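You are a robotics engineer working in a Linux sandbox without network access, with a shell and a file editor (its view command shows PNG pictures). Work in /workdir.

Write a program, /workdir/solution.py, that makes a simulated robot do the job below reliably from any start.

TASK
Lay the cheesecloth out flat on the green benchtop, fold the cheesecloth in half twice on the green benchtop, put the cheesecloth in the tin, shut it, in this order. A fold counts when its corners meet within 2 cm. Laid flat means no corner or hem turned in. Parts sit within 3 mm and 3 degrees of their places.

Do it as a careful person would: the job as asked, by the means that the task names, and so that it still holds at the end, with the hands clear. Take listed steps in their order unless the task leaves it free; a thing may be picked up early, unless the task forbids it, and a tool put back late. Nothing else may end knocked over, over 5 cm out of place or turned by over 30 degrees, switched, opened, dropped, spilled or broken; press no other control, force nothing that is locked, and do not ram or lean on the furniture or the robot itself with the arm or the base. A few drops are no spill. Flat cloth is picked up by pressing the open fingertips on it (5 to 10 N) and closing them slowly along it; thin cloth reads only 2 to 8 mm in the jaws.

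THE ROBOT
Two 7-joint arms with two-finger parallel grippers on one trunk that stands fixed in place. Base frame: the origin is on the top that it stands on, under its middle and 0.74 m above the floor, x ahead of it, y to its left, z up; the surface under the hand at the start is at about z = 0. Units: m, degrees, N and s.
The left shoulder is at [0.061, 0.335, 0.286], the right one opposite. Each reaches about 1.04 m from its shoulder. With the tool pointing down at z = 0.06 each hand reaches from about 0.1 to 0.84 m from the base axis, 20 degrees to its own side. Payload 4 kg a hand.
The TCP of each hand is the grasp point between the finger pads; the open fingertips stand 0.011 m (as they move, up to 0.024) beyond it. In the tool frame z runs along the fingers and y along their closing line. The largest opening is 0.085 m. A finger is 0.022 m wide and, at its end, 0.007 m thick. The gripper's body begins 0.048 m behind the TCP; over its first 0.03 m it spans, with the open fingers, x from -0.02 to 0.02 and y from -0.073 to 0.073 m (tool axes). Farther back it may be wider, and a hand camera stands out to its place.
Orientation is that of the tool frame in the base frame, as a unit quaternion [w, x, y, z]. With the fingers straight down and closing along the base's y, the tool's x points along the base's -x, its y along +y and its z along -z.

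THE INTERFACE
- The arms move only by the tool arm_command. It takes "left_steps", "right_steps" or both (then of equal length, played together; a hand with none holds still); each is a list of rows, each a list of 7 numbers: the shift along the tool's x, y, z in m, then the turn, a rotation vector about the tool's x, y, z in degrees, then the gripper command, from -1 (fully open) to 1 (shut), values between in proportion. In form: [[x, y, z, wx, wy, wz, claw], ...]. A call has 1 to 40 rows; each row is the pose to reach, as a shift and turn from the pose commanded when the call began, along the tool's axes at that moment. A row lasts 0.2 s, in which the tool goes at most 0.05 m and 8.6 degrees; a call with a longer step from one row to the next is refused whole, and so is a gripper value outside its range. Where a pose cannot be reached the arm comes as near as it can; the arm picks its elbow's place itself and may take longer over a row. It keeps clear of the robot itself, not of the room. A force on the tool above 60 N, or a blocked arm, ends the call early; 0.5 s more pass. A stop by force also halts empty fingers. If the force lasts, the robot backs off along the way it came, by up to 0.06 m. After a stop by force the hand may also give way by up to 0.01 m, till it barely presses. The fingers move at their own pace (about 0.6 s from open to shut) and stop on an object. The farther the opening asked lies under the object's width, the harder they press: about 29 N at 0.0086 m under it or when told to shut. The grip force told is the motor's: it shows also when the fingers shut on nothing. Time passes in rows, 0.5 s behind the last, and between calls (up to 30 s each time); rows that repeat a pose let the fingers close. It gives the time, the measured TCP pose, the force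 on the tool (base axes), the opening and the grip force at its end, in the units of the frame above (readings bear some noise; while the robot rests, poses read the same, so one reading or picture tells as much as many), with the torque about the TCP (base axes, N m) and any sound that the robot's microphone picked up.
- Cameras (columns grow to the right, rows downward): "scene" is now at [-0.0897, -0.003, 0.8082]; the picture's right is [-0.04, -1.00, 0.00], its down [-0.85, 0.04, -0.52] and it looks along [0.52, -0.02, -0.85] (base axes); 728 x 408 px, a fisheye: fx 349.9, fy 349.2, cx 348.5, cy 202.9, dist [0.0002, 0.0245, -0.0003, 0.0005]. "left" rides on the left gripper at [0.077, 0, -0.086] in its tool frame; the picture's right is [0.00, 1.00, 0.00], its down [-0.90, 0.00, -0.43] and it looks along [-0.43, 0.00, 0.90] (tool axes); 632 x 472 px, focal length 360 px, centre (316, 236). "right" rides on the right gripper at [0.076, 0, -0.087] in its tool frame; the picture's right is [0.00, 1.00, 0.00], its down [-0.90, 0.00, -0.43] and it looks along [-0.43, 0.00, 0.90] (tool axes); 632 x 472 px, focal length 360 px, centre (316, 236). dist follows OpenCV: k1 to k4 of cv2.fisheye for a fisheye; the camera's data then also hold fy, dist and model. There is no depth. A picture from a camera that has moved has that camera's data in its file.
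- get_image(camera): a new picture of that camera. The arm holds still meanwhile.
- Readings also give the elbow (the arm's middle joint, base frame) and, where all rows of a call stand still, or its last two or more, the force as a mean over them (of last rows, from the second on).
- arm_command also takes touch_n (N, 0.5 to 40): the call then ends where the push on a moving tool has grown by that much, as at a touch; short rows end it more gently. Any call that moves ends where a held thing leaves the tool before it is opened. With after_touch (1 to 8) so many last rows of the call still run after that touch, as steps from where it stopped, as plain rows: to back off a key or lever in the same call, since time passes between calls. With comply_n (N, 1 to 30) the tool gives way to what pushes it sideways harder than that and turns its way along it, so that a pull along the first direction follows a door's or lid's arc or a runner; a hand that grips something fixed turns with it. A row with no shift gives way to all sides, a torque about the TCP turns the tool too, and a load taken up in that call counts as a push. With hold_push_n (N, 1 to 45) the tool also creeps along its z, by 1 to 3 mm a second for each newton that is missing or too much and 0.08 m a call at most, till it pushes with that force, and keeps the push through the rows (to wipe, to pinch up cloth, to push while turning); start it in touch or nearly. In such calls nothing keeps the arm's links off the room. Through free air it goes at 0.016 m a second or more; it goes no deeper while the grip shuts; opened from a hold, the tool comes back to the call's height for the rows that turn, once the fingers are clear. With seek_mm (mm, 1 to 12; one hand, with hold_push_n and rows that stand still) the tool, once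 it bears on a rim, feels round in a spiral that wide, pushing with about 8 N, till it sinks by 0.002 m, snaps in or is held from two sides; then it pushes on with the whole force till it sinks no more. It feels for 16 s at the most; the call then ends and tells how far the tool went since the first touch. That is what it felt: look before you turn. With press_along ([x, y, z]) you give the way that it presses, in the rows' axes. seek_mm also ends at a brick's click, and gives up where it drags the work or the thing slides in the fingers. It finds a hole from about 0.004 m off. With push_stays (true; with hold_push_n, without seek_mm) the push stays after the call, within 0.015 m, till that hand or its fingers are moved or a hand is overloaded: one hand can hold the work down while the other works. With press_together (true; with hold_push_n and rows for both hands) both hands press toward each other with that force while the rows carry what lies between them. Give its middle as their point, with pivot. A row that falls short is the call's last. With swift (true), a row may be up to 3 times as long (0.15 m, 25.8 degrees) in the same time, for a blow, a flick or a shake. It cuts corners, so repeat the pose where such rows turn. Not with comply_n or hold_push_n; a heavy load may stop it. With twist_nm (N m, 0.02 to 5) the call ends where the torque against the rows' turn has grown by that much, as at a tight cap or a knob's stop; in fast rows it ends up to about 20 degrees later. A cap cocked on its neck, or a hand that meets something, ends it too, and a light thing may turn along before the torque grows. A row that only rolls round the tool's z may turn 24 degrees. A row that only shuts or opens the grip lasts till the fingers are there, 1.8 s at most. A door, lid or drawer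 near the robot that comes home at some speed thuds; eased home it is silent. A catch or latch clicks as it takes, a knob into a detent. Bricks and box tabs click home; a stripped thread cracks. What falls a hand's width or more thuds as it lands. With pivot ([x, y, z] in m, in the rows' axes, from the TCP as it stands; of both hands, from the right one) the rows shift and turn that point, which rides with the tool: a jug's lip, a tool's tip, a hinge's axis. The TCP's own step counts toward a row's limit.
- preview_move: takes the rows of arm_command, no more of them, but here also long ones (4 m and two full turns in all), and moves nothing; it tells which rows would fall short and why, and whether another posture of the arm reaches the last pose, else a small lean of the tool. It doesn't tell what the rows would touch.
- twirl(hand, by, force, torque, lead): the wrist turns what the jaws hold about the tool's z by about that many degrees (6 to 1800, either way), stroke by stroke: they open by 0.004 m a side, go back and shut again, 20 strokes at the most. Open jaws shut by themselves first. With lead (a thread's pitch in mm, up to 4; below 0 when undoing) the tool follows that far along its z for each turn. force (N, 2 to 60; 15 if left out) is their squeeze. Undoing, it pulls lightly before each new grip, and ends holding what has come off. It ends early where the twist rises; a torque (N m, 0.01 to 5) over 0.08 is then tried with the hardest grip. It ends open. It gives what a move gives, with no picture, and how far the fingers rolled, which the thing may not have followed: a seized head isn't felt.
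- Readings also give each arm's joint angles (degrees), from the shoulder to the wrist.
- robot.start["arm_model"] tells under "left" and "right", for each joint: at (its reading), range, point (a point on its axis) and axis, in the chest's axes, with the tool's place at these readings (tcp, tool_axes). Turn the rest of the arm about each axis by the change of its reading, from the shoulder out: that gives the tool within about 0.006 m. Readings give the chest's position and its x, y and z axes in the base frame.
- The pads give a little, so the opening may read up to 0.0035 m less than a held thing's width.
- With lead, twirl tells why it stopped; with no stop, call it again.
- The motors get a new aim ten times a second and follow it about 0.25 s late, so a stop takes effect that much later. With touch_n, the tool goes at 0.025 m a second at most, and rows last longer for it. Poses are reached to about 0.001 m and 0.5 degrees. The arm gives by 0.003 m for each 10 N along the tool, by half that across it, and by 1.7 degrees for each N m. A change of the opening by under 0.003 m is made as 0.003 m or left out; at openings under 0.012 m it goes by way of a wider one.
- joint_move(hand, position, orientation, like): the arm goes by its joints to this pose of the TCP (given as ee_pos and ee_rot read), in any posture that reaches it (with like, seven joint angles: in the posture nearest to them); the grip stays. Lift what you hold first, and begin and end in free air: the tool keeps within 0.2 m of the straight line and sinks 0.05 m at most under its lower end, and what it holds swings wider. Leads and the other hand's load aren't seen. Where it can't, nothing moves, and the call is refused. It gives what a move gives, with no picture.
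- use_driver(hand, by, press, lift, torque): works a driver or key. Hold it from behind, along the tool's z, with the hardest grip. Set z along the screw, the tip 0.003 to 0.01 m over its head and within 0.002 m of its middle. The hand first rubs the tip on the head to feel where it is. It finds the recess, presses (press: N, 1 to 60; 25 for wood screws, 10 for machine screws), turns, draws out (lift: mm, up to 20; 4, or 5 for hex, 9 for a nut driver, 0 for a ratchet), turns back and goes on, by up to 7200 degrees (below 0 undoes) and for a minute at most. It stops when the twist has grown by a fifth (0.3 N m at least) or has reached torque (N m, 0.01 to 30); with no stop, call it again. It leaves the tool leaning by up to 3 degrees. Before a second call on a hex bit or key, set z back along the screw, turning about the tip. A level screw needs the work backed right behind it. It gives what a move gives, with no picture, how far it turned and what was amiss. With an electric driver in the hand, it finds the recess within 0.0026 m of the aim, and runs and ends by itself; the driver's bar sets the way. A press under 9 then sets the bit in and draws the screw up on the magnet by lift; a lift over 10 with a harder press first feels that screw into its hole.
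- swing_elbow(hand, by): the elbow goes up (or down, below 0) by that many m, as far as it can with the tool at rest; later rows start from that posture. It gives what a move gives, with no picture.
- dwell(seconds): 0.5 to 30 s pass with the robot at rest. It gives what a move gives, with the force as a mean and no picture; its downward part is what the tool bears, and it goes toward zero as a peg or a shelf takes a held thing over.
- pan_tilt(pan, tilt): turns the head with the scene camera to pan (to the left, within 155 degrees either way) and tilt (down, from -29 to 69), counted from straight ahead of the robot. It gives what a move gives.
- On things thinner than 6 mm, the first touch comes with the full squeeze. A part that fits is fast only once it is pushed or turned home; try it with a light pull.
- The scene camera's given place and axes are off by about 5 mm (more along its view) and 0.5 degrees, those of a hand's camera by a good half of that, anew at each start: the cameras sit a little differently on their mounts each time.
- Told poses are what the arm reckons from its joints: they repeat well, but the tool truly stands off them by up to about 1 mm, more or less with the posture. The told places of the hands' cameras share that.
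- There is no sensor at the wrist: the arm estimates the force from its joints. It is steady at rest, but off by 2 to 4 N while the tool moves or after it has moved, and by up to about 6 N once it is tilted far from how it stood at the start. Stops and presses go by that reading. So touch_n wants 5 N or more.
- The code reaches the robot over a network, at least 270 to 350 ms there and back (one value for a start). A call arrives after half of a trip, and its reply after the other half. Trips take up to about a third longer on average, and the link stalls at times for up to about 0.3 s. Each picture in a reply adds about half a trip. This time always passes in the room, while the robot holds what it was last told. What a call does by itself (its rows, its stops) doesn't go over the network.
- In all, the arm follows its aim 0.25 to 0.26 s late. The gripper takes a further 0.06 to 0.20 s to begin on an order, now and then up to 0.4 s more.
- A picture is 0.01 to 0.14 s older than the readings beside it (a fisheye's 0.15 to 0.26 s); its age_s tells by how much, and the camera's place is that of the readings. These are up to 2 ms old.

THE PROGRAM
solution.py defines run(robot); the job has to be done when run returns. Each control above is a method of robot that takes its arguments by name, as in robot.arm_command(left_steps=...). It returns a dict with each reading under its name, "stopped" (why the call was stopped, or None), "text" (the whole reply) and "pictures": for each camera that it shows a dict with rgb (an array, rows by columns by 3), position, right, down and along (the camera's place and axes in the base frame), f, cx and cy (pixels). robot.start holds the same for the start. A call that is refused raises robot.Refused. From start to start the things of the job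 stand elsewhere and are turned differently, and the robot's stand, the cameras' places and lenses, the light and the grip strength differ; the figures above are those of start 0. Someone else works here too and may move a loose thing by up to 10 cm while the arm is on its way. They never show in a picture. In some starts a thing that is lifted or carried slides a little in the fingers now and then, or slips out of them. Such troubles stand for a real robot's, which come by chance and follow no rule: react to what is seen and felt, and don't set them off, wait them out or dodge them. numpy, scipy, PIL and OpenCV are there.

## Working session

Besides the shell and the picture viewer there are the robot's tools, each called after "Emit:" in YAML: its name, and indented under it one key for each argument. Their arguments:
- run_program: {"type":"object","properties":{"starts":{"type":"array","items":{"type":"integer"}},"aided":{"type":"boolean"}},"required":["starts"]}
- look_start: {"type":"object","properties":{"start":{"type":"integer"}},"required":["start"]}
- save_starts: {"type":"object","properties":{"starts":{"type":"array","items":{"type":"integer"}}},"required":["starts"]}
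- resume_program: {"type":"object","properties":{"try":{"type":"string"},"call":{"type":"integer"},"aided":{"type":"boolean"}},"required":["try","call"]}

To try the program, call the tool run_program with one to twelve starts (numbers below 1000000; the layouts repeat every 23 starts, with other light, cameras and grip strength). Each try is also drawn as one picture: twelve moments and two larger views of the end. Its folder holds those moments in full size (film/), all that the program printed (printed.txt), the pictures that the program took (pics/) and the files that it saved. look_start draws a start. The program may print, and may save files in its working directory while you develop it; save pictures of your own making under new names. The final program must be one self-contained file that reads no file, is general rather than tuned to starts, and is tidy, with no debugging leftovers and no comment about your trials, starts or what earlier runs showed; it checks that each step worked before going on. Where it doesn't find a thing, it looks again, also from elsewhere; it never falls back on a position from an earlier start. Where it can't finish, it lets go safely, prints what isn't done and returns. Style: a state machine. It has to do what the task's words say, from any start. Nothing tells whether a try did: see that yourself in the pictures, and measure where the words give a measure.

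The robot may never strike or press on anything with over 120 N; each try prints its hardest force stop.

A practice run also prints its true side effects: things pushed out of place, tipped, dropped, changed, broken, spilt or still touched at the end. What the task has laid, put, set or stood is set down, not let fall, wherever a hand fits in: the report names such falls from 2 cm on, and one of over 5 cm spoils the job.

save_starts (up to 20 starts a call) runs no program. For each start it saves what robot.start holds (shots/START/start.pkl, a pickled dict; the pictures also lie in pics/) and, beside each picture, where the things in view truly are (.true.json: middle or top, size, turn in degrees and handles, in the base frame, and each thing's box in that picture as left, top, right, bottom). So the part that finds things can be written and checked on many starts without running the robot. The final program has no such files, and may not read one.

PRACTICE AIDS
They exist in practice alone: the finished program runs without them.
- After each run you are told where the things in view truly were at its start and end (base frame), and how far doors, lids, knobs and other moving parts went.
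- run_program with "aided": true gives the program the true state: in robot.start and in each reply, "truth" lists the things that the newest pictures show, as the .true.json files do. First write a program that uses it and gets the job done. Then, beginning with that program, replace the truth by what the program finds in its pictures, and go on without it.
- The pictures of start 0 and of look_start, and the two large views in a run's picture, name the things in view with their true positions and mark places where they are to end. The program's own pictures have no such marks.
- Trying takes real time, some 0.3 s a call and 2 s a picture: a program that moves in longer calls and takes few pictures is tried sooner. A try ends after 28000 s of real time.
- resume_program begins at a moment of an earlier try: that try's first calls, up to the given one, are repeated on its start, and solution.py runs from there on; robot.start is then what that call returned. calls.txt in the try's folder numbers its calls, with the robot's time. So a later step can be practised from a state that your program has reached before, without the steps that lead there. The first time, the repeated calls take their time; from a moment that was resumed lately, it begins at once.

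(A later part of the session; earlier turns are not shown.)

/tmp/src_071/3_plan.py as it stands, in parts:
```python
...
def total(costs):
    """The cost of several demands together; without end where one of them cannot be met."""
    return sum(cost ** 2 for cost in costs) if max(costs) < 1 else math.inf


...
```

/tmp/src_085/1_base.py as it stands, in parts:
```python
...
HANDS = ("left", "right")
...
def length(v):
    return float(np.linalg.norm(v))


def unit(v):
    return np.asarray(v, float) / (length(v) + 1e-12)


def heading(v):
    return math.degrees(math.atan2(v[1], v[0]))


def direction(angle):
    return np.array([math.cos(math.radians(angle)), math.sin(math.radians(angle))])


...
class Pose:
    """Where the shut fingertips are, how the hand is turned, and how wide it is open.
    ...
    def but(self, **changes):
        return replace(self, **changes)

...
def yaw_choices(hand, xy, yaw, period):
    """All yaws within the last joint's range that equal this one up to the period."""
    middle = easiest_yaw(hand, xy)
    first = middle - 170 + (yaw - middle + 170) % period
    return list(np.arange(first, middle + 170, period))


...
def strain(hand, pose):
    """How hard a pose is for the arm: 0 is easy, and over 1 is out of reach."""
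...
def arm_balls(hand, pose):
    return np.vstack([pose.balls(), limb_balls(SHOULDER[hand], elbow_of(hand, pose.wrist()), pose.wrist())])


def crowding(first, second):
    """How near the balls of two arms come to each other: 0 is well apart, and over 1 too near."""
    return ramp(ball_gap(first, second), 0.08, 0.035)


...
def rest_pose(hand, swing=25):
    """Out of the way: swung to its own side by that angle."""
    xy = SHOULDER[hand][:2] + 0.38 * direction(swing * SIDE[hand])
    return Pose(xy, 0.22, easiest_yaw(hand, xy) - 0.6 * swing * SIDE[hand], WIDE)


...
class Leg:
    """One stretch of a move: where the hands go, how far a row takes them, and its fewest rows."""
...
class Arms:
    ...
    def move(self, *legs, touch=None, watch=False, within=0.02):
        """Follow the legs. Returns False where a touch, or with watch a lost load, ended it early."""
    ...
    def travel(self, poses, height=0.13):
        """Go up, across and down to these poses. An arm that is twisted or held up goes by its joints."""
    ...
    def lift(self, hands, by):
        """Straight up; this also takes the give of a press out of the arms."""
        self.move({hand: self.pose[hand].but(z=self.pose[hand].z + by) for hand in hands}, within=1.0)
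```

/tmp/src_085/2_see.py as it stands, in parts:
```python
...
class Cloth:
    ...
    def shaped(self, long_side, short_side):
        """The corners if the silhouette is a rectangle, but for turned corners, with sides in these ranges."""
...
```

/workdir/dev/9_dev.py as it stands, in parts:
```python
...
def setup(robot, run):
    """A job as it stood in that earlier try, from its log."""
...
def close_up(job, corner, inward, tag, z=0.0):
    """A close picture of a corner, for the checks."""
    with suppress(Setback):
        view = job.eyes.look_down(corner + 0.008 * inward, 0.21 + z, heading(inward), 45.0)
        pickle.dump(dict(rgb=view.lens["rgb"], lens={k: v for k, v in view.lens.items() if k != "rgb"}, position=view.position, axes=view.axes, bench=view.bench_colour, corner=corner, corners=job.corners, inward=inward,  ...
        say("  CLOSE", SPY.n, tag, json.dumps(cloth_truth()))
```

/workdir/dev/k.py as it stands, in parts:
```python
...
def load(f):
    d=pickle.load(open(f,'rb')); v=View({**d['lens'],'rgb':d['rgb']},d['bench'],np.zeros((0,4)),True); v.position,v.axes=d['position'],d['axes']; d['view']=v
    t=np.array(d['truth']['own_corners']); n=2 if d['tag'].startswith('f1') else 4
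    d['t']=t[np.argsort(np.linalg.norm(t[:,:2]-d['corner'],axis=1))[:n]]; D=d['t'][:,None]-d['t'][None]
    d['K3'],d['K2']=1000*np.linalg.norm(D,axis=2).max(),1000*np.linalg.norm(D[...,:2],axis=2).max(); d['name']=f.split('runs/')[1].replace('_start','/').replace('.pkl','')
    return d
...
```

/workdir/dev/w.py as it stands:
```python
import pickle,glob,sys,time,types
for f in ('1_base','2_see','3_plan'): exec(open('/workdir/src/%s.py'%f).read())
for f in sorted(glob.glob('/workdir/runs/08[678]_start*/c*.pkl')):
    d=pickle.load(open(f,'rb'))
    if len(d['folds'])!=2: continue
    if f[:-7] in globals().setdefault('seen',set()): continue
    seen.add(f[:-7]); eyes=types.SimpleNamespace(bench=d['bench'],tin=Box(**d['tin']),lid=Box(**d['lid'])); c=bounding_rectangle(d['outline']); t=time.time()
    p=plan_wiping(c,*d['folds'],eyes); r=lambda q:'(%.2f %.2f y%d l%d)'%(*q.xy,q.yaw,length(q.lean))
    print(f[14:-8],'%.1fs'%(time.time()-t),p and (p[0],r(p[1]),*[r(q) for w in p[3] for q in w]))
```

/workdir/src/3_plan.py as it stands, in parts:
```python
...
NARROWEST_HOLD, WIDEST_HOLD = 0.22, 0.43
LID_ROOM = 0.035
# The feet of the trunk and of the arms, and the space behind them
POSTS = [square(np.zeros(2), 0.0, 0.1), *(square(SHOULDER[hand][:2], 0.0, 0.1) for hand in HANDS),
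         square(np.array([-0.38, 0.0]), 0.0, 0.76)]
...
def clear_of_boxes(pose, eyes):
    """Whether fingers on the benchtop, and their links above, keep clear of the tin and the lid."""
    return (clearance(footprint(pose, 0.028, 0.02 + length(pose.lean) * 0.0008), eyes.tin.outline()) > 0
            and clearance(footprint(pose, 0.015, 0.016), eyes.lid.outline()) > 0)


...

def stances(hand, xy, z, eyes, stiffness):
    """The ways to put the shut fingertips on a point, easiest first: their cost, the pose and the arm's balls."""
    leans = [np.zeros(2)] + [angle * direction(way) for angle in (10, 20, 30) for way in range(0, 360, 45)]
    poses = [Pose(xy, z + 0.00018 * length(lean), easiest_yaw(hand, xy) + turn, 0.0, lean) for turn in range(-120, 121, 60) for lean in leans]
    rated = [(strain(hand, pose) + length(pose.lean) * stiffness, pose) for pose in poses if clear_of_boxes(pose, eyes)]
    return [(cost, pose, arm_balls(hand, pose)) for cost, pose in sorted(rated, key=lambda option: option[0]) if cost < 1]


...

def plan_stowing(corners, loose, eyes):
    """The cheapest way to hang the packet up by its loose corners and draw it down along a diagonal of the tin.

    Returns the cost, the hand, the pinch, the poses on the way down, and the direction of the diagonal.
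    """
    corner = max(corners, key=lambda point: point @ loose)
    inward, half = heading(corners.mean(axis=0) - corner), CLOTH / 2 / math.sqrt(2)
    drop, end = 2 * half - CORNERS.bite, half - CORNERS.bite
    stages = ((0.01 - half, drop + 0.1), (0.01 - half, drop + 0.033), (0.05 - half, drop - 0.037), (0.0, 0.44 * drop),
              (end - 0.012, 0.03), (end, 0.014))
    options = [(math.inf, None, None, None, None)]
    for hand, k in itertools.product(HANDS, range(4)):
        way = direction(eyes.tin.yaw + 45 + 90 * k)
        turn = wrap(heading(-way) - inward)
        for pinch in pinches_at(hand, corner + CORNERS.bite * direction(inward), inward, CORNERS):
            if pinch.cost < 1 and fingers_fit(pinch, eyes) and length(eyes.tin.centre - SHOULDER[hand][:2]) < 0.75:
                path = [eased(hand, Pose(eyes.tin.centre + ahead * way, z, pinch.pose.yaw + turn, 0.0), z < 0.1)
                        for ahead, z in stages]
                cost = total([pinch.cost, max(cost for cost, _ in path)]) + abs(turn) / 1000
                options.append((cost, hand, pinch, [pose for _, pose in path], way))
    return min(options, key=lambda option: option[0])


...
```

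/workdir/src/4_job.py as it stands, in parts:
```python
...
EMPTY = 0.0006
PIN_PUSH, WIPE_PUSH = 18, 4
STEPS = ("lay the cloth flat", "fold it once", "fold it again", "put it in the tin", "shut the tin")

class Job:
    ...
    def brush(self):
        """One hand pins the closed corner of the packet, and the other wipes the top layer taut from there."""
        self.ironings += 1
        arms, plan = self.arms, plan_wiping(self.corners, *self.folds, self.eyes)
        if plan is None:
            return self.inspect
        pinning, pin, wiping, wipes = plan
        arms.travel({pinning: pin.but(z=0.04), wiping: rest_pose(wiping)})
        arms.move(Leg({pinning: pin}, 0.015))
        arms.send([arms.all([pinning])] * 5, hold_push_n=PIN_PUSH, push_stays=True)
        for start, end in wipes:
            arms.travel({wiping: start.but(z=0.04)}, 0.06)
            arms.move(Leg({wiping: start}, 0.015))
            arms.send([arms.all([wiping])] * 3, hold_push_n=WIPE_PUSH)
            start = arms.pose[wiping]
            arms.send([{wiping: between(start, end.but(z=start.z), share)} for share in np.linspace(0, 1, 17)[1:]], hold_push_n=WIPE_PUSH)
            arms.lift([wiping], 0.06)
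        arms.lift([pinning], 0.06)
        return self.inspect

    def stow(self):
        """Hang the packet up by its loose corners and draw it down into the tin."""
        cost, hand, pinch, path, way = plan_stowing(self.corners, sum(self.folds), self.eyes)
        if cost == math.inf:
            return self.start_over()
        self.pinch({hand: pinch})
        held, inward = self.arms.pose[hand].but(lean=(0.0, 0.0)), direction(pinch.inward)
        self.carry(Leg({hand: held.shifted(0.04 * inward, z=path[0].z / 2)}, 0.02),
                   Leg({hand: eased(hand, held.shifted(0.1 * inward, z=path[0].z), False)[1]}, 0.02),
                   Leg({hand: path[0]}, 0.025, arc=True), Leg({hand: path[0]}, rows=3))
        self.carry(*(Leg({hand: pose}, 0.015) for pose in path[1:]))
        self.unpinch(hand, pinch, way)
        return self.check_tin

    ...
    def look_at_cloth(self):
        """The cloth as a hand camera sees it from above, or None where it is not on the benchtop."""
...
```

```bash
cd /workdir; python3 - <<'E'
p='/workdir/src/3_plan.py'; s=open(p).read()
a=s.index("def stances("); b=s.index("def plan_stowing(")
s=s[:a]+'''def stances(hand, xy, yaw, eyes, stiffness):
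    """The ways to put the shut fingertips on a point, easiest first: their cost, the pose and the arm's balls."""
    leans = [np.zeros(2)] + [angle * direction(yaw + turn) for angle in (12, 22, 32) for turn in range(0, 360, 45)]
    poses = [Pose(xy, 0.011 + 0.00018 * length(lean), choice, 0.0, lean) for choice in yaw_choices(hand, xy, yaw, 90) for lean in leans]
    rated = [(strain(hand, pose) + length(pose.lean) * stiffness, pose) for pose in poses if clear_of_boxes(pose, eyes)]
    return [(cost, pose, arm_balls(hand, pose)) for cost, pose in sorted(rated, key=lambda option: option[0]) if cost < 1]


def plan_wiping(corners, loose, ahead, eyes):
    """The hand that pins a packet's closed corner and its pose, and the other hand with the ends of its wipes."""
    closed, far, tip = (max(corners, key=lambda point: point @ way) for way in (-ahead - loose, ahead - loose, ahead + loose))
    spot, yaw = closed + 0.018 * (ahead + loose), heading(ahead + 0.5 * loose)
    ends = [far + 0.04 * loose + 0.004 * ahead, tip - 0.004 * (ahead + loose)]
    points = [xy for end in ends for xy in (spot + 0.55 * (end - spot), end)]
    best = math.inf, None
    for pinning, wiping in itertools.permutations(HANDS):
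        stops = [stances(wiping, xy, yaw, eyes, 0.018) for xy in points]
        for cost, pin, balls in stances(pinning, spot, yaw, eyes, 0.012):
            costs, poses = [cost ** 2], []
            while len(poses) < len(stops) and sum(costs) < best[0]:
                cost, pose = min(((total([cost, crowding(balls, others)]), pose) for cost, pose, others in stops[len(poses)]
                                  if len(poses) % 2 == 0 or abs(pose.yaw - poses[-1].yaw) < 1),
                                 key=lambda option: option[0], default=(math.inf, None))
                costs.append(cost)
                poses.append(pose)
            if sum(costs) < best[0]:
                best = sum(costs), (pinning, pin, wiping, list(zip(poses[::2], poses[1::2])))
    return best[1]


'''+s[b:]
open(p,'w').write(s)
E
python3 dev/w.py | cut -c1-190
```

```text
086_start0 1.5s ('right', '(0.39 -0.08 y-244 l32)', '(0.38 0.02 y-334 l22)', '(0.37 0.10 y-334 l0)', '(0.29 0.02 y-334 l12)', '(0.22 0.09 y-334 l0)')
086_start1 1.3s ('right', '(0.39 -0.04 y-244 l32)', '(0.38 0.06 y-154 l22)', '(0.37 0.13 y-154 l0)', '(0.30 0.05 y-334 l12)', '(0.23 0.13 y-334 l0)')
086_start11 1.5s ('right', '(0.39 0.05 y-245 l32)', '(0.38 0.14 y-65 l12)', '(0.37 0.22 y-65 l0)', '(0.30 0.14 y-335 l12)', '(0.23 0.22 y-335 l11)')
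086_start2 1.3s ('left', '(0.30 0.01 y-206 l32)', '(0.21 0.02 y-26 l12)', '(0.13 0.03 y-26 l22)', '(0.21 0.10 y-26 l11)', '(0.14 0.17 y-26 l12)')
086_start3 1.8s ('left', '(0.32 0.06 y-252 l22)', '(0.25 0.00 y17 l22)', '(0.18 -0.05 y17 l0)', '(0.20 0.06 y-162 l22)', '(0.09 0.07 y-162 l22)')
086_start4 1.7s ('right', '(0.40 -0.01 y-242 l22)', '(0.39 0.09 y-62 l22)', '(0.37 0.17 y-62 l12)', '(0.31 0.08 y-332 l11)', '(0.23 0.16 y-332 l12)')
086_start5 1.7s ('right', '(0.34 -0.10 y-246 l32)', '(0.34 0.02 y-156 l12)', '(0.33 0.13 y-156 l0)', '(0.25 0.02 y-336 l0)', '(0.18 0.13 y-336 l12)')
086_start6 1.7s ('right', '(0.40 -0.08 y-245 l32)', '(0.39 0.01 y-335 l21)', '(0.38 0.09 y-335 l0)', '(0.31 0.01 y-335 l12)', '(0.24 0.08 y-335 l0)')
086_start7 1.1s None
086_start8 1.2s ('left', '(0.33 0.03 y-254 l12)', '(0.24 -0.02 y15 l22)', '(0.18 -0.07 y15 l0)', '(0.20 0.04 y-164 l22)', '(0.09 0.05 y-164 l12)')
086_start9 1.3s ('left', '(0.38 -0.11 y-119 l22)', '(0.36 -0.21 y-299 l11)', '(0.35 -0.28 y-299 l0)', '(0.29 -0.19 y-299 l12)', '(0.21 -0.26 y-299 l22)')
087_start1 1.3s ('left', '(0.39 -0.08 y-116 l22)', '(0.38 -0.17 y-296 l11)', '(0.37 -0.25 y-296 l0)', '(0.30 -0.16 y-296 l11)', '(0.22 -0.23 y-296 l22)')
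087_start12 1.8s ('left', '(0.37 -0.08 y-118 l32)', '(0.35 -0.17 y-298 l12)', '(0.34 -0.25 y-298 l0)', '(0.27 -0.16 y-208 l0)', '(0.19 -0.23 y-208 l22)')
087_start13 1.6s ('right', '(0.38 0.10 y-244 l22)', '(0.37 0.19 y-64 l11)', '(0.36 0.27 y-64 l0)', '(0.29 0.19 y-64 l12)', '(0.22 0.26 y-64 l22)')
087_start14 1.8s ('right', '(0.40 -0.05 y-243 l32)', '(0.39 0.05 y-333 l22)', '(0.38 0.12 y-333 l0)', '(0.31 0.04 y-333 l12)', '(0.24 0.12 y-333 l0)')
087_start15 1.2s ('right', '(0.39 -0.06 y-244 l32)', '(0.38 0.03 y-334 l22)', '(0.38 0.11 y-334 l0)', '(0.31 0.03 y-334 l11)', '(0.24 0.11 y-334 l0)')
087_start16 0.9s ('left', '(0.38 -0.06 y-117 l32)', '(0.36 -0.15 y-297 l12)', '(0.35 -0.23 y-297 l0)', '(0.28 -0.14 y-207 l12)', '(0.21 -0.21 y-207 l22)')
087_start17 1.2s ('right', '(0.39 -0.07 y-243 l32)', '(0.38 0.03 y-333 l22)', '(0.37 0.10 y-333 l0)', '(0.30 0.02 y-333 l12)', '(0.23 0.10 y-333 l0)')
087_start18 1.8s ('left', '(0.38 -0.04 y-114 l31)', '(0.37 -0.14 y-294 l12)', '(0.36 -0.21 y-294 l0)', '(0.29 -0.14 y-204 l12)', '(0.22 -0.21 y-204 l22)')
087_start19 1.5s ('left', '(0.39 -0.03 y-120 l22)', '(0.38 -0.14 y-300 l22)', '(0.36 -0.22 y-300 l0)', '(0.30 -0.13 y-210 l12)', '(0.22 -0.20 y-210 l12)')
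087_start20 1.4s ('left', '(0.40 -0.09 y-118 l22)', '(0.38 -0.18 y-298 l12)', '(0.37 -0.26 y-298 l0)', '(0.30 -0.17 y-298 l11)', '(0.22 -0.24 y-298 l22)')
087_start21 1.8s ('left', '(0.39 -0.07 y-118 l22)', '(0.38 -0.17 y-298 l12)', '(0.36 -0.25 y-298 l0)', '(0.30 -0.16 y-208 l12)', '(0.22 -0.24 y-208 l22)')
087_start22 1.6s ('left', '(0.39 -0.09 y-119 l32)', '(0.36 -0.18 y-299 l12)', '(0.35 -0.26 y-299 l0)', '(0.29 -0.17 y-209 l0)', '(0.21 -0.24 y-209 l22)')
088_start23 1.8s ('right', '(0.39 -0.07 y-244 l32)', '(0.38 0.02 y-334 l22)', '(0.37 0.10 y-334 l0)', '(0.30 0.02 y-334 l12)', '(0.23 0.09 y-334 l0)')
088_start27 1.5s None
088_start295 1.4s ('left', '(0.38 -0.04 y-116 l32)', '(0.36 -0.14 y-296 l11)', '(0.35 -0.22 y-296 l0)', '(0.28 -0.13 y-206 l11)', '(0.21 -0.20 y-206 l22)')
088_start36 0.4s None
088_start37 1.8s ('left', '(0.37 -0.03 y-116 l32)', '(0.36 -0.13 y-296 l12)', '(0.35 -0.21 y-296 l0)', '(0.28 -0.13 y-206 l12)', '(0.21 -0.20 y-206 l22)')
088_start39 1.7s ('left', '(0.38 -0.07 y-118 l32)', '(0.37 -0.16 y-298 l12)', '(0.35 -0.24 y-298 l0)', '(0.29 -0.15 y-208 l12)', '(0.21 -0.22 y-208 l22)')
088_start45 1.7s None
```

```bash
cd /workdir; python3 - <<'E'
p='/workdir/src/3_plan.py'; s=open(p).read()
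s=s.replace("if len(poses) % 2 == 0 or abs(pose.yaw - poses[-1].yaw) < 1),","if not poses or abs(pose.yaw - poses[0].yaw) < 1),")
open(p,'w').write(s)
p='/workdir/src/4_job.py'; s=open(p).read()
s=s.replace('''        arms.travel({pinning: pin.but(z=0.04), wiping: rest_pose(wiping)})
''','''        arms.travel({wiping: rest_pose(wiping)})
        arms.travel({pinning: pin.but(z=0.04), wiping: wipes[0][1].but(z=0.07)})
''')
s=s.replace('''            arms.travel({wiping: start.but(z=0.04)}, 0.06)
            arms.move(Leg({wiping: start}, 0.015))
''','''            arms.move({wiping: start.but(z=0.05)}, Leg({wiping: start}, 0.015))
''')
s=s.replace("arms.lift([wiping], 0.06)\n        arms.lift([pinning], 0.06)","arms.lift([wiping], 0.05)\n        arms.lift(HANDS, 0.05)")
open(p,'w').write(s)
E
python3 dev/w.py | cut -c1-190 | grep -c None
cat > dev/variant.py <<'E'
def _loose(job, tag):
    job.corners = job.cloth.shaped((0.15, 0.21), (0.15, 0.21)) if job.cloth else None
    if job.corners is not None:
        v, u = job.folds; c = max(job.corners, key=lambda q: q @ (u + v)); close_up(job, c, -unit(u + v), tag); return True
def experiment(robot):
    run = "087_start20"; d = pickle.load(open(sorted(f for f in __import__("glob").glob("/workdir/runs/%s/c*.pkl" % run) if len(pickle.load(open(f, "rb"))["folds"]) == 2)[0], "rb"))
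    job = setup(robot, run); job.folds = d["folds"]; job.expected = d["outline"].mean(axis=0), heading(job.folds[1])
    job.cloth = job.look_at_cloth(); job.corners = job.cloth.shaped((0.15, 0.21), (0.15, 0.21))
    for k in range(2):
        job.brush(); job.cloth = job.look_at_cloth(); _loose(job, "f2b")
E
dev/build.sh
```

```text
6
1954 solution.py
```

Emit:
resume_program:
  try: "087_start20"
  call: 86
  aided: true

```text
start 20: the program ran to its end; ended at 311 s after 37 calls; force stops 0; side effects: none; picture: runs/089_start20/film.png
truly, at the start (base frame, m): cheesecloth middle [0.378, -0.06, 0.019], its own corners [[0.314, -0.133, 0.001], [0.323, -0.014, 0.001], [0.33, -0.003, 0.013], [0.453, -0.162, 0.001]], 26% lying open; green benchtop top [0.28, -0.05, 0.0], turned -90.0 degrees; cloth tin top [0.365, 0.315, 0.004], turned -86.0 degrees; tin middle [0.365, 0.315, 0.023], turned -86.0 degrees; blue tin lid middle [0.378, -0.471, 0.022], turned 28.0 degrees
truly, at the end (base frame, m): cheesecloth middle [0.323, -0.183, 0.006], its own corners [[0.236, -0.275, 0.001], [0.37, -0.192, 0.008], [0.234, -0.275, 0.005], [0.241, -0.274, 0.003]], 24% lying open; green benchtop top [0.28, -0.05, 0.0], turned -90.0 degrees; cloth tin top [0.365, 0.315, 0.004], turned -86.0 degrees; tin middle [0.365, 0.315, 0.023], turned -86.0 degrees; blue tin lid middle [0.378, -0.471, 0.022], turned 28.0 degrees
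```

```bash
cd /workdir; cut -c1-230 runs/089_*/log.txt
```

```text
    #1 get_image {'camera': 'left'}
  SHAPE area 0.0331 whole True sides [0.1826, 0.1833, 0.1844, 0.1842] blunt [0.004, 0.011, 0.001, 0.003] wavy 0.0099 creases 923 corners [[0.224, -0.243], [0.406, -0.256], [0.416, -0.073], [0.232, -0.059]]
  TRUE {"own_corners": [[0.23, -0.235, 0.001], [0.277, -0.163, 0.007], [0.224, -0.239, 0.005], [0.234, -0.235, 0.003]], "lies_open": 0.26, "top_z": 0.026}
STATE brush t=228.7 real=2
    #2 t=236.7 rows=22   ('l', [0.401, -0.083, 0.152], [1.0, -0.0, -3.0], 0.0, [51, 37, 20]) ('r', [0.364, -0.26, 0.156], [-0.0, -2.0, -2.0], 0.0, [30, 14, 21])
    #3 t=238.3 rows=3   ('l', [0.401, -0.083, 0.062], [1.0, 0.0, -1.0], 0.0, [48, 45, 17]) ('r', [0.367, -0.26, 0.094], [-1.0, -1.0, -0.0], 0.0, [26, 22, 18])
    #4 t=239.6 rows=2   ('l', [0.401, -0.083, 0.037], [1.0, -2.0, -2.0], 0.0, [48, 48, 16])
    #5 t=241.4 rows=5 {'hold_push_n': 18, 'push_stays': True}  ('l', [0.4, -0.091, 0.029], [0.0, 4.0, 19.0], 0.0, [48, 49, 15])
    #6 t=243.3 rows=5   ('r', [0.377, -0.188, 0.037], [-1.0, -1.0, -0.0], 0.0, [11, 32, -7])
    #7 t=244.9 rows=3 {'hold_push_n': 4}  ('r', [0.378, -0.187, 0.032], [-2.0, -0.0, -1.0], 0.0, [10, 33, -8])
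    #8 t=248.9 rows=16 {'hold_push_n': 4}  ('r', [0.37, -0.255, 0.028], [2.0, 6.0, 7.0], 0.0, [24, 33, 14])
    #9 t=250.2 rows=2   ('r', [0.368, -0.258, 0.074], [-1.0, 0.0, -2.0], 0.0, [30, 26, 23])
    #10 t=252.3 rows=6   ('r', [0.305, -0.177, 0.036], [-2.0, -0.0, 0.0], 0.0, [19, 31, 0])
    #11 t=253.7 rows=3 {'hold_push_n': 4}  ('r', [0.305, -0.177, 0.033], [-2.0, -0.0, 0.0], 0.0, [18, 32, -2])
    #12 t=257.8 rows=16 {'hold_push_n': 4}  ('r', [0.239, -0.241, 0.028], [6.0, 4.0, 5.0], 0.0, [12, 36, 8])
    #13 t=259.0 rows=2   ('r', [0.236, -0.242, 0.076], [-1.0, -1.0, -2.0], 0.0, [17, 26, 14])
    #14 t=260.3 rows=2   ('l', [0.396, -0.094, 0.063], [1.0, -1.0, -3.0], 0.0, [50, 45, 16]) ('r', [0.236, -0.242, 0.126], [-0.0, -2.0, -1.0], 0.0, [21, 17, 18])
    #15 t=266.0 rows=24   ('l', [0.322, -0.099, 0.319], [2.0, 0.0, -3.0], 0.0851, [48, 20, -8]) ('r', [0.405, -0.491, 0.243], [-2.0, 0.0, -2.0], 0.0851, [-14, 14, 13])
    #16 get_image {'camera': 'left'}
  SHAPE area 0.0307 whole True sides [0.172, 0.1828, 0.1773, 0.1728] blunt [0.003, 0.004, 0.006, 0.003] wavy 0.0048 creases 8 corners [[0.241, -0.09], [0.224, -0.262], [0.406, -0.259], [0.413, -0.082]]
  TRUE {"own_corners": [[0.23, -0.253, 0.001], [0.231, -0.249, 0.02], [0.225, -0.257, 0.005], [0.235, -0.252, 0.003]], "lies_open": 0.24, "top_z": 0.024}
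    #17 t=268.9 rows=6   ('l', [0.232, -0.2, 0.154], [1.0, -1.0, -3.0], 0.0851, [66, 34, -6]) ('r', [0.406, -0.491, 0.244], [-1.0, 0.0, -2.0], 0.0851, [-14, 14, 13])
    #18 t=270.2 rows=2   ('l', [0.23, -0.199, 0.108], [0.0, -0.0, -2.0], 0.0851, [66, 38, -6]) ('r', [0.403, -0.49, 0.244], [-1.0, 0.0, -1.0], 0.0851, [-14, 13, 13])
    #19 get_image {'camera': 'left'}
  CLOSE 19 f2b {"own_corners": [[0.23, -0.253, 0.001], [0.231, -0.249, 0.02], [0.225, -0.257, 0.005], [0.235, -0.252, 0.003]], "lies_open": 0.24, "top_z": 0.024}
STATE brush t=270.2 real=144
    #20 t=277.2 rows=23   ('l', [0.399, -0.092, 0.152], [1.0, 1.0, -4.0], 0.0, [53, 38, 23]) ('r', [0.366, -0.263, 0.155], [-0.0, 0.0, -2.0], 0.0, [30, 14, 21])
    #21 t=278.8 rows=3   ('l', [0.399, -0.093, 0.062], [0.0, -1.0, -3.0], 0.0, [50, 46, 18]) ('r', [0.366, -0.264, 0.094], [-1.0, 0.0, -0.0], 0.0, [26, 22, 18])
    #22 t=280.1 rows=2   ('l', [0.399, -0.092, 0.038], [3.0, 1.0, -2.0], 0.0, [49, 48, 17])
    #23 t=281.9 rows=5 {'hold_push_n': 18, 'push_stays': True}  ('l', [0.398, -0.1, 0.029], [3.0, 5.0, 16.0], 0.0, [49, 49, 16])
    #24 t=283.8 rows=5   ('r', [0.376, -0.193, 0.037], [-2.0, 0.0, -2.0], 0.0, [9, 32, -8])
    #25 t=285.3 rows=3 {'hold_push_n': 4}  ('r', [0.376, -0.192, 0.031], [-2.0, 0.0, -2.0], 0.0, [8, 33, -9])
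    #26 t=289.4 rows=16 {'hold_push_n': 4}  ('r', [0.372, -0.247, 0.028], [5.0, 31.0, 2.0], 0.0, [22, 33, 12])
    #27 t=290.6 rows=2   ('r', [0.371, -0.245, 0.072], [4.0, 34.0, -13.0], 0.0, [28, 26, 20])
    #28 t=292.6 rows=6   ('r', [0.302, -0.207, 0.037], [-1.0, -0.0, -2.0], 0.0, [18, 30, 4])
    #29 t=294.1 rows=3 {'hold_push_n': 4}  ('r', [0.302, -0.206, 0.031], [0.0, -1.0, -2.0], 0.0, [17, 31, 2])
    #30 t=298.1 rows=16 {'hold_push_n': 4}  ('r', [0.249, -0.256, 0.028], [21.0, 19.0, 1.0], 0.0, [8, 35, 8])
    #31 t=299.4 rows=2   ('r', [0.25, -0.255, 0.076], [20.0, 20.0, -7.0], 0.0, [14, 26, 14])
    #32 t=300.7 rows=2   ('l', [0.393, -0.104, 0.058], [1.0, 1.0, -3.0], 0.0, [51, 46, 17]) ('r', [0.239, -0.259, 0.126], [-1.0, 0.0, -1.0], 0.0, [18, 18, 19])
    #33 t=306.4 rows=24   ('l', [0.321, -0.1, 0.32], [1.0, 0.0, -3.0], 0.0851, [51, 20, -4]) ('r', [0.405, -0.49, 0.245], [-0.0, 1.0, -1.0], 0.0851, [-14, 14, 14])
    #34 get_image {'camera': 'left'}
  SHAPE area 0.0306 whole True sides [0.1684, 0.1801, 0.1808, 0.1747] blunt [0.001, 0.003, 0.006, 0.005] wavy 0.0051 creases 1736 corners [[0.236, -0.11], [0.233, -0.279], [0.413, -0.269], [0.41, -0.088]]
  TRUE {"own_corners": [[0.236, -0.275, 0.001], [0.37, -0.192, 0.008], [0.234, -0.275, 0.005], [0.241, -0.274, 0.003]], "lies_open": 0.24, "top_z": 0.027}
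    #35 t=309.1 rows=6   ('l', [0.239, -0.217, 0.152], [-1.0, -1.0, -1.0], 0.0851, [66, 37, -5]) ('r', [0.405, -0.49, 0.243], [-1.0, 0.0, -1.0], 0.0851, [-14, 14, 14])
    #36 t=310.4 rows=2   ('l', [0.24, -0.216, 0.109], [2.0, 1.0, -2.0], 0.0851, [66, 40, -5]) ('r', [0.405, -0.49, 0.244], [-0.0, 1.0, -1.0], 0.0851, [-14, 14, 14])
    #37 get_image {'camera': 'left'}
  CLOSE 37 f2b {"own_corners": [[0.236, -0.275, 0.001], [0.37, -0.192, 0.008], [0.234, -0.275, 0.005], [0.241, -0.274, 0.003]], "lies_open": 0.24, "top_z": 0.027}
END t=310.4 real=258 {"own_corners": [[0.236, -0.275, 0.001], [0.37, -0.192, 0.008], [0.234, -0.275, 0.005], [0.241, -0.274, 0.003]], "lies_open": 0.24, "top_z": 0.027} {'name': 'blue tin lid', 'centre': [0.378, -0.471, 0.022], 's
```

```bash
cd /workdir; python3 - <<'E'
p='/workdir/src/3_plan.py'; s=open(p).read()
s=s.replace("def stances(hand, xy, yaw, eyes, stiffness):","def stances(hand, xy, z, yaw, eyes, stiffness):").replace("0.011 + 0.00018 * length(lean)","z + 0.00015 * length(lean)")
s=s.replace("stances(wiping, xy, yaw,","stances(wiping, xy, WIPE_HEIGHT, yaw,").replace("stances(pinning, spot, yaw,","stances(pinning, spot, PIN_HEIGHT, yaw,")
s=s.replace("LID_ROOM = 0.035\n","LID_ROOM = 0.035\nPIN_HEIGHT, WIPE_HEIGHT = 0.002, 0.006\n")
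open(p,'w').write(s)
p='/workdir/src/4_job.py'; s=open(p).read()
a=s.index("        arms.move(Leg({pinning: pin}, 0.015))"); b=s.index("    def stow(self):")
s=s[:a]+'''        legs = [Leg({pinning: pin}, 0.012)]
        for start, end in wipes:
            legs += [{wiping: start.but(z=0.045)}, Leg({wiping: start}, 0.015), Leg({wiping: end}, 0.008), {wiping: end.but(z=0.045)}]
        arms.move(*legs, {pinning: pin.but(z=0.05)})
        return self.inspect

'''+s[b:]
s=s.replace("PIN_PUSH, WIPE_PUSH = 18, 4\n","")
open(p,'w').write(s)
E
sed -i 's/for k in range(2):/for k in range(3):/' dev/variant.py; sed -i 's/^def experiment(robot):/WIPE_HEIGHT = (0.006, 0.004)[claim("v090") % 2]\ndef experiment(robot):/' dev/variant.py; dev/build.sh
```

```text
1949 solution.py
```

Emit:
resume_program:
  try: "087_start20"
  call: 86
  aided: true

```text
start 20: the program ran to its end; ended at 307 s after 22 calls; force stops 0; side effects: none; picture: runs/090_start20/film.png
truly, at the start (base frame, m): cheesecloth middle [0.378, -0.06, 0.019], its own corners [[0.314, -0.133, 0.001], [0.323, -0.014, 0.001], [0.33, -0.003, 0.013], [0.453, -0.162, 0.001]], 26% lying open; green benchtop top [0.28, -0.05, 0.0], turned -90.0 degrees; cloth tin top [0.365, 0.315, 0.004], turned -86.0 degrees; tin middle [0.365, 0.315, 0.023], turned -86.0 degrees; blue tin lid middle [0.378, -0.471, 0.022], turned 28.0 degrees
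truly, at the end (base frame, m): cheesecloth middle [0.313, -0.167, 0.005], its own corners [[0.229, -0.243, 0.001], [0.203, -0.233, 0.016], [0.222, -0.247, 0.005], [0.233, -0.243, 0.003]], 27% lying open; green benchtop top [0.28, -0.05, 0.0], turned -90.0 degrees; cloth tin top [0.365, 0.315, 0.004], turned -86.0 degrees; tin middle [0.365, 0.315, 0.023], turned -86.0 degrees; blue tin lid middle [0.378, -0.471, 0.022], turned 28.0 degrees
```

Emit:
resume_program:
  try: "087_start20"
  call: 86
  aided: true

```text
start 20: the program ran to its end; ended at 246 s after 4 calls; force stops 0; side effects: strain cloth is still touched; picture: runs/091_start20/film.png
truly, at the start (base frame, m): cheesecloth middle [0.378, -0.06, 0.019], its own corners [[0.314, -0.133, 0.001], [0.323, -0.014, 0.001], [0.33, -0.003, 0.013], [0.453, -0.162, 0.001]], 26% lying open; green benchtop top [0.28, -0.05, 0.0], turned -90.0 degrees; cloth tin top [0.365, 0.315, 0.004], turned -86.0 degrees; tin middle [0.365, 0.315, 0.023], turned -86.0 degrees; blue tin lid middle [0.378, -0.471, 0.022], turned 28.0 degrees
truly, at the end (base frame, m): cheesecloth middle [0.298, -0.181, 0.017], its own corners [[0.221, -0.256, 0.001], [0.228, -0.216, 0.051], [0.219, -0.26, 0.004], [0.225, -0.255, 0.003]], 22% lying open; green benchtop top [0.28, -0.05, 0.0], turned -90.0 degrees; cloth tin top [0.365, 0.315, 0.004], turned -86.0 degrees; tin middle [0.365, 0.315, 0.023], turned -86.0 degrees; blue tin lid middle [0.378, -0.471, 0.022], turned 28.0 degrees
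```

```bash
cd /workdir; grep -hE "STATE|TRUE|rows=[23][0-9]|CRASH|Setback" runs/09[01]_*/log.txt | cut -c1-200
```

```text
  TRUE {"own_corners": [[0.23, -0.235, 0.001], [0.277, -0.163, 0.007], [0.224, -0.239, 0.005], [0.234, -0.235, 0.003]], "lies_open": 0.26, "top_z": 0.026}
STATE brush t=228.7 real=1
    #2 t=236.2 rows=22   ('l', [0.401, -0.082, 0.152], [1.0, -1.0, -3.0], 0.0, [50, 37, 20]) ('r', [0.364, -0.26, 0.156], [-0.0, -0.0, -3.0], 0.0, [30, 14, 21])
    #5 t=252.6 rows=24   ('l', [0.321, -0.099, 0.319], [2.0, 0.0, -1.0], 0.0851, [49, 20, -7]) ('r', [0.405, -0.492, 0.242], [-1.0, -1.0, -2.0], 0.0851, [-17, 14, 11])
  TRUE {"own_corners": [[0.221, -0.244, 0.001], [0.197, -0.233, 0.017], [0.213, -0.248, 0.005], [0.225, -0.243, 0.003]], "lies_open": 0.27, "top_z": 0.021}
STATE brush t=256.9 real=35
    #10 t=263.6 rows=23   ('l', [0.394, -0.101, 0.153], [2.0, -0.0, -2.0], 0.0, [54, 38, 22]) ('r', [0.357, -0.275, 0.154], [-2.0, -1.0, -1.0], 0.0, [26, 13, 18])
    #13 t=279.6 rows=24   ('l', [0.322, -0.1, 0.32], [3.0, 1.0, -2.0], 0.0851, [51, 20, -3]) ('r', [0.405, -0.491, 0.244], [-1.0, -0.0, -2.0], 0.0851, [-21, 14, 5])
  TRUE {"own_corners": [[0.225, -0.243, 0.001], [0.2, -0.231, 0.016], [0.217, -0.247, 0.006], [0.229, -0.243, 0.003]], "lies_open": 0.27, "top_z": 0.022}
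STATE brush t=283.7 real=73
    #18 t=290.5 rows=23   ('l', [0.397, -0.1, 0.152], [1.0, 1.0, -4.0], 0.0, [54, 39, 24]) ('r', [0.361, -0.275, 0.153], [-2.0, -0.0, -0.0], 0.0, [21, 13, 13])
    #21 t=306.7 rows=24   ('l', [0.322, -0.099, 0.319], [-1.0, -1.0, -2.0], 0.0851, [52, 20, -2]) ('r', [0.405, -0.49, 0.244], [-1.0, -1.0, -1.0], 0.0851, [-30, 14, -6])
  TRUE {"own_corners": [[0.229, -0.243, 0.001], [0.203, -0.233, 0.016], [0.222, -0.247, 0.005], [0.233, -0.243, 0.003]], "lies_open": 0.27, "top_z": 0.022}
  TRUE {"own_corners": [[0.23, -0.235, 0.001], [0.277, -0.163, 0.007], [0.224, -0.239, 0.005], [0.234, -0.235, 0.003]], "lies_open": 0.26, "top_z": 0.026}
STATE brush t=228.7 real=1
    #2 t=235.8 rows=22   ('l', [0.401, -0.082, 0.152], [1.0, -0.0, -2.0], 0.0, [50, 37, 20]) ('r', [0.365, -0.26, 0.156], [-0.0, -1.0, -1.0], 0.0, [30, 14, 21])
CRASH Traceback (most recent call last):
    raise Setback(f"the {hand} hand fell short of its pose")
<run_path>.Setback: the left hand fell short of its pose
```

```bash
cd /workdir; grep -E "#[34] " runs/09[01]_*/log.txt | cut -c1-260; python3 - <<'E'
import cv2,glob,numpy as np
fs=sorted(glob.glob('/workdir/runs/089_*/v*.png'))+sorted(glob.glob('/workdir/runs/090_*/v*.png'))[1:]
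ims=[cv2.resize(np.uint8(np.clip((np.float32(cv2.imread(f)[130:-130,130:-130])-60)*1.6,0,255)),(500,500)) for f in fs]
cv2.imwrite('/tmp/m.png',np.vstack([np.hstack(ims[:3]),np.hstack(ims[3:6])]))
E
```

```text
runs/090_start20/log.txt:    #3 t=237.9 rows=3   ('l', [0.402, -0.082, 0.062], [1.0, -1.0, -1.0], 0.0, [49, 45, 18]) ('r', [0.366, -0.26, 0.094], [-2.0, -1.0, -1.0], 0.0, [26, 22, 18])
runs/090_start20/log.txt:    #4 t=246.9 rows=40   ('l', [0.402, -0.083, 0.073], [2.0, -1.0, -4.0], 0.0, [49, 44, 18]) ('r', [0.237, -0.242, 0.068], [-1.0, -1.0, 0.0], 0.0, [15, 28, 10])
runs/091_start20/log.txt:    #3 t=237.3 rows=3   ('l', [0.401, -0.083, 0.062], [1.0, -0.0, -2.0], 0.0, [49, 45, 17]) ('r', [0.366, -0.26, 0.094], [-0.0, 0.0, -2.0], 0.0, [26, 22, 18])
runs/091_start20/log.txt:    #4 t=246.2 rows=40   ('l', [0.38, -0.098, 0.073], [-20.0, -22.0, -4.0], 0.0, [49, 44, 15]) ('r', [0.251, -0.237, 0.068], [21.0, 20.0, -1.0], 0.0, [14, 27, 10])
```

View /tmp/m.png

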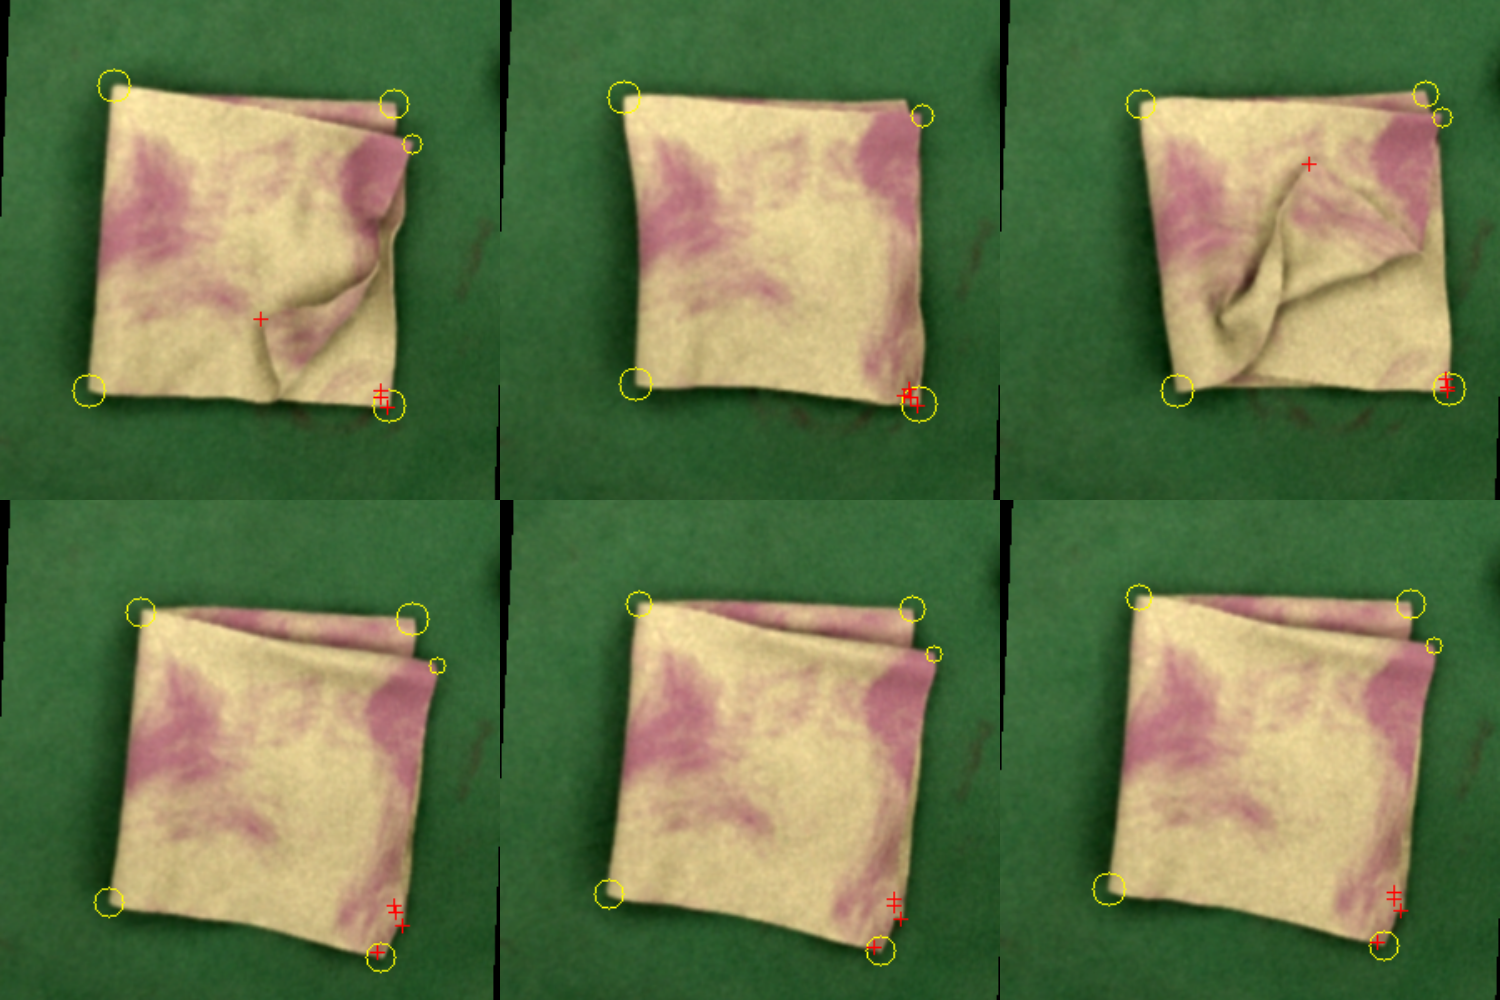

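```bash
cd /workdir; for r in 076 077 078 079 080 081 082 083 084 085; do echo "== $r"; grep -hE "VARY|OPENING|NOTE|EXP|RESULT" runs/${r}_*/log.txt | grep -A1 -E "VARY|EXP" | grep -v "^--" | sed -E "s/[{}']//g; s/  +/ /g" | paste - - | cut -c1-170 | sort | head -42; done | head -150
```

```text
== 076
== 077
 VARY tag: lean	 OPENING 10.9
 VARY tag: lean	 OPENING 2.7
 VARY tag: lean	 OPENING 3.2
 VARY tag: lean	 OPENING 3.2
 VARY tag: lean	 OPENING 3.6
 VARY tag: lean	 OPENING 3.7
 VARY tag: lean	 OPENING 3.7
 VARY tag: lean	 OPENING 3.9
 VARY tag: lean	 OPENING 3.9
 VARY tag: lean	 OPENING 4.0
 VARY tag: lean	 OPENING 4.0
 VARY tag: lean	 OPENING 4.1
 VARY tag: lean	 OPENING 4.1
 VARY tag: lean	 OPENING 4.3
 VARY tag: lean	 OPENING 4.4
 VARY tag: lean	 OPENING 4.7
 VARY tag: lean	 OPENING 6.3
 VARY tag: lean	 OPENING 9.0
 VARY tag: under	 OPENING 10.8
 VARY tag: under	 OPENING 2.3
 VARY tag: under	 OPENING 3.2
 VARY tag: under	 OPENING 3.3
 VARY tag: under	 OPENING 3.6
 VARY tag: under	 OPENING 4.0
 VARY tag: under	 OPENING 4.0
 VARY tag: under	 OPENING 4.3
 VARY tag: under	 OPENING 4.4
 VARY tag: under	 OPENING 4.4
 VARY tag: under	 OPENING 4.5
 VARY tag: under	 OPENING 4.5
 VARY tag: under	 OPENING 8.9
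== 078
 VARY tag: sq30	 OPENING 6.9
== 079
== 080
== 081
== 082
== 083
== 084
 VARY fold_once tag: s06, shares: (0.06, 0.94)	 OPENING 1.5 1.5
 VARY fold_once tag: s06, shares: (0.06, 0.94)	 OPENING 1.9 1.7
 VARY fold_once tag: s06, shares: (0.06, 0.94)	 OPENING 2.1 2.1
 VARY fold_once tag: s06, shares: (0.06, 0.94)	 OPENING 2.1 2.1
 VARY fold_once tag: s06, shares: (0.06, 0.94)	 OPENING 2.5 2.5
 VARY fold_once tag: s17, shares: (0.17, 0.83)	 OPENING 1.5 1.5
 VARY fold_once tag: s17, shares: (0.17, 0.83)	 OPENING 1.6 1.6
 VARY fold_once tag: s17, shares: (0.17, 0.83)	 OPENING 1.9 1.9
 VARY fold_once tag: s17, shares: (0.17, 0.83)	 OPENING 2.0 2.0
 VARY fold_once tag: s17, shares: (0.17, 0.83)	 OPENING 2.3 1.6
 VARY fold_once tag: s17, shares: (0.17, 0.83)	 OPENING 2.3 1.7
 VARY fold_once tag: s17, shares: (0.17, 0.83)	 OPENING 2.4 1.5
 VARY fold_once tag: s17, shares: (0.17, 0.83)	 OPENING 2.4 1.7
 VARY tag: b35	 OPENING 3.2
 VARY tag: b35	 OPENING 4.5
 VARY tag: b35	 OPENING 4.8
 VARY tag: b35	 OPENING 5.9
 VARY tag: b35	 OPENING 6.7
 VARY tag: b35	 OPENING 6.8
 VARY tag: b45	 OPENING 3.2
 VARY tag: b45	 OPENING 4.0
 VARY tag: b45	 OPENING 5.3
 VARY tag: b45	 OPENING 9.9
 VARY tag: sq10	 OPENING 3.2
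 VARY tag: sq30	 OPENING 3.5
 VARY tag: sq30	 OPENING 3.7
 VARY tag: sq30	 OPENING 4.0
 VARY tag: sq30	 OPENING 4.0
== 085
```

```bash
cd /workdir; for v in 070 071 073 085; do echo "== $v"; grep -A14 "^def plan_stowing" /tmp/src_$v/3_plan.py | cut -c1-170 | head -12; done; for r in 057 071 072 074 075 086; do grep -A3 -h "^def plan_stowing" $(ls -d runs/${r}_*|head -1)/solution.py | sed -n 2p; done
```

```text
== 070
== 071
def plan_stowing(corners, toward_loose, eyes):
    """The cheapest way to hang the packet up by its loose corners and draw it down along a diagonal of the tin.

    Returns the cost, the hand, the pinch, the poses on the way down, and the direction of the diagonal.
    """
    corner = max(corners, key=lambda point: point @ toward_loose)
    inward, half = heading(corners.mean(axis=0) - corner), CLOTH / 2 / math.sqrt(2)
    options = [(math.inf, None, None, None, None)]
    for hand, k in itertools.product(HANDS, range(4)):
        way = direction(eyes.tin.yaw + 45 + 90 * k)
        turn = wrap(heading(-way) - inward)
        for pinch in pinches_at(hand, corner + STOW_BITE * direction(inward), inward, STOW_BITE, tilt=STOW_TILT):
== 073
def plan_stowing(corners, toward_loose, eyes):
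    """The cheapest way to hang the packet up by its loose corners and draw it down along a diagonal of the tin.

    Returns the cost, the hand, the pinch, the poses on the way down, and the direction of the diagonal.
    """
    corner = max(corners, key=lambda point: point @ toward_loose)
    inward, half = heading(corners.mean(axis=0) - corner), CLOTH / 2 / math.sqrt(2)
    options = [(math.inf, None, None, None, None)]
    for hand, k in itertools.product(HANDS, range(4)):
        way = direction(eyes.tin.yaw + 45 + 90 * k)
        turn = wrap(heading(-way) - inward)
        for pinch in pinches_at(hand, corner + STOW_BITE * direction(inward), inward, STOW_BITE, tilt=STOW_TILT):
== 085
def plan_stowing(corners, folds, eyes):
    """The cheapest way to hang the packet up by its loose corners and draw it down along a diagonal of the tin.

    Returns the cost, the hand, the pinch, the poses on the way down, and the direction of the diagonal.
    """
    style = STOWING
    corner, share = max(corners, key=lambda point: point @ sum(folds)), style.shares[0]
    if share:
        other = min(sorted(corners, key=lambda point: length(point - corner))[1:3], key=lambda point: -point @ folds[STOW_SIDE])
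        spot, half, ways = corner + share * (other - corner), CLOTH / 4, 0
        inward = heading(corners.mean(axis=0) - (corner + other) / 2)
        steps = ((-0.012 - half, 0.24), (-0.012 - half, 0.165), (0.02 - half, 0.115), (-0.015, 0.055), (half - style.bite - 0.022, 0.025), (half - style.bite - 0.01, 0.01
    """The cheapest way to hang the packet up by its loose corners and draw it down along a diagonal of the tin.
    """The cheapest way to hang the packet up by its loose corners and draw it down along a diagonal of the tin.
    """The cheapest way to hang the packet up by its loose corners and draw it down along a diagonal of the tin.
    """The cheapest way to hang the packet up by its loose corners and draw it down along a diagonal of the tin.
    """The cheapest way to hang the packet up by the crease of its last fold and draw it in over the rim of the tin.
```

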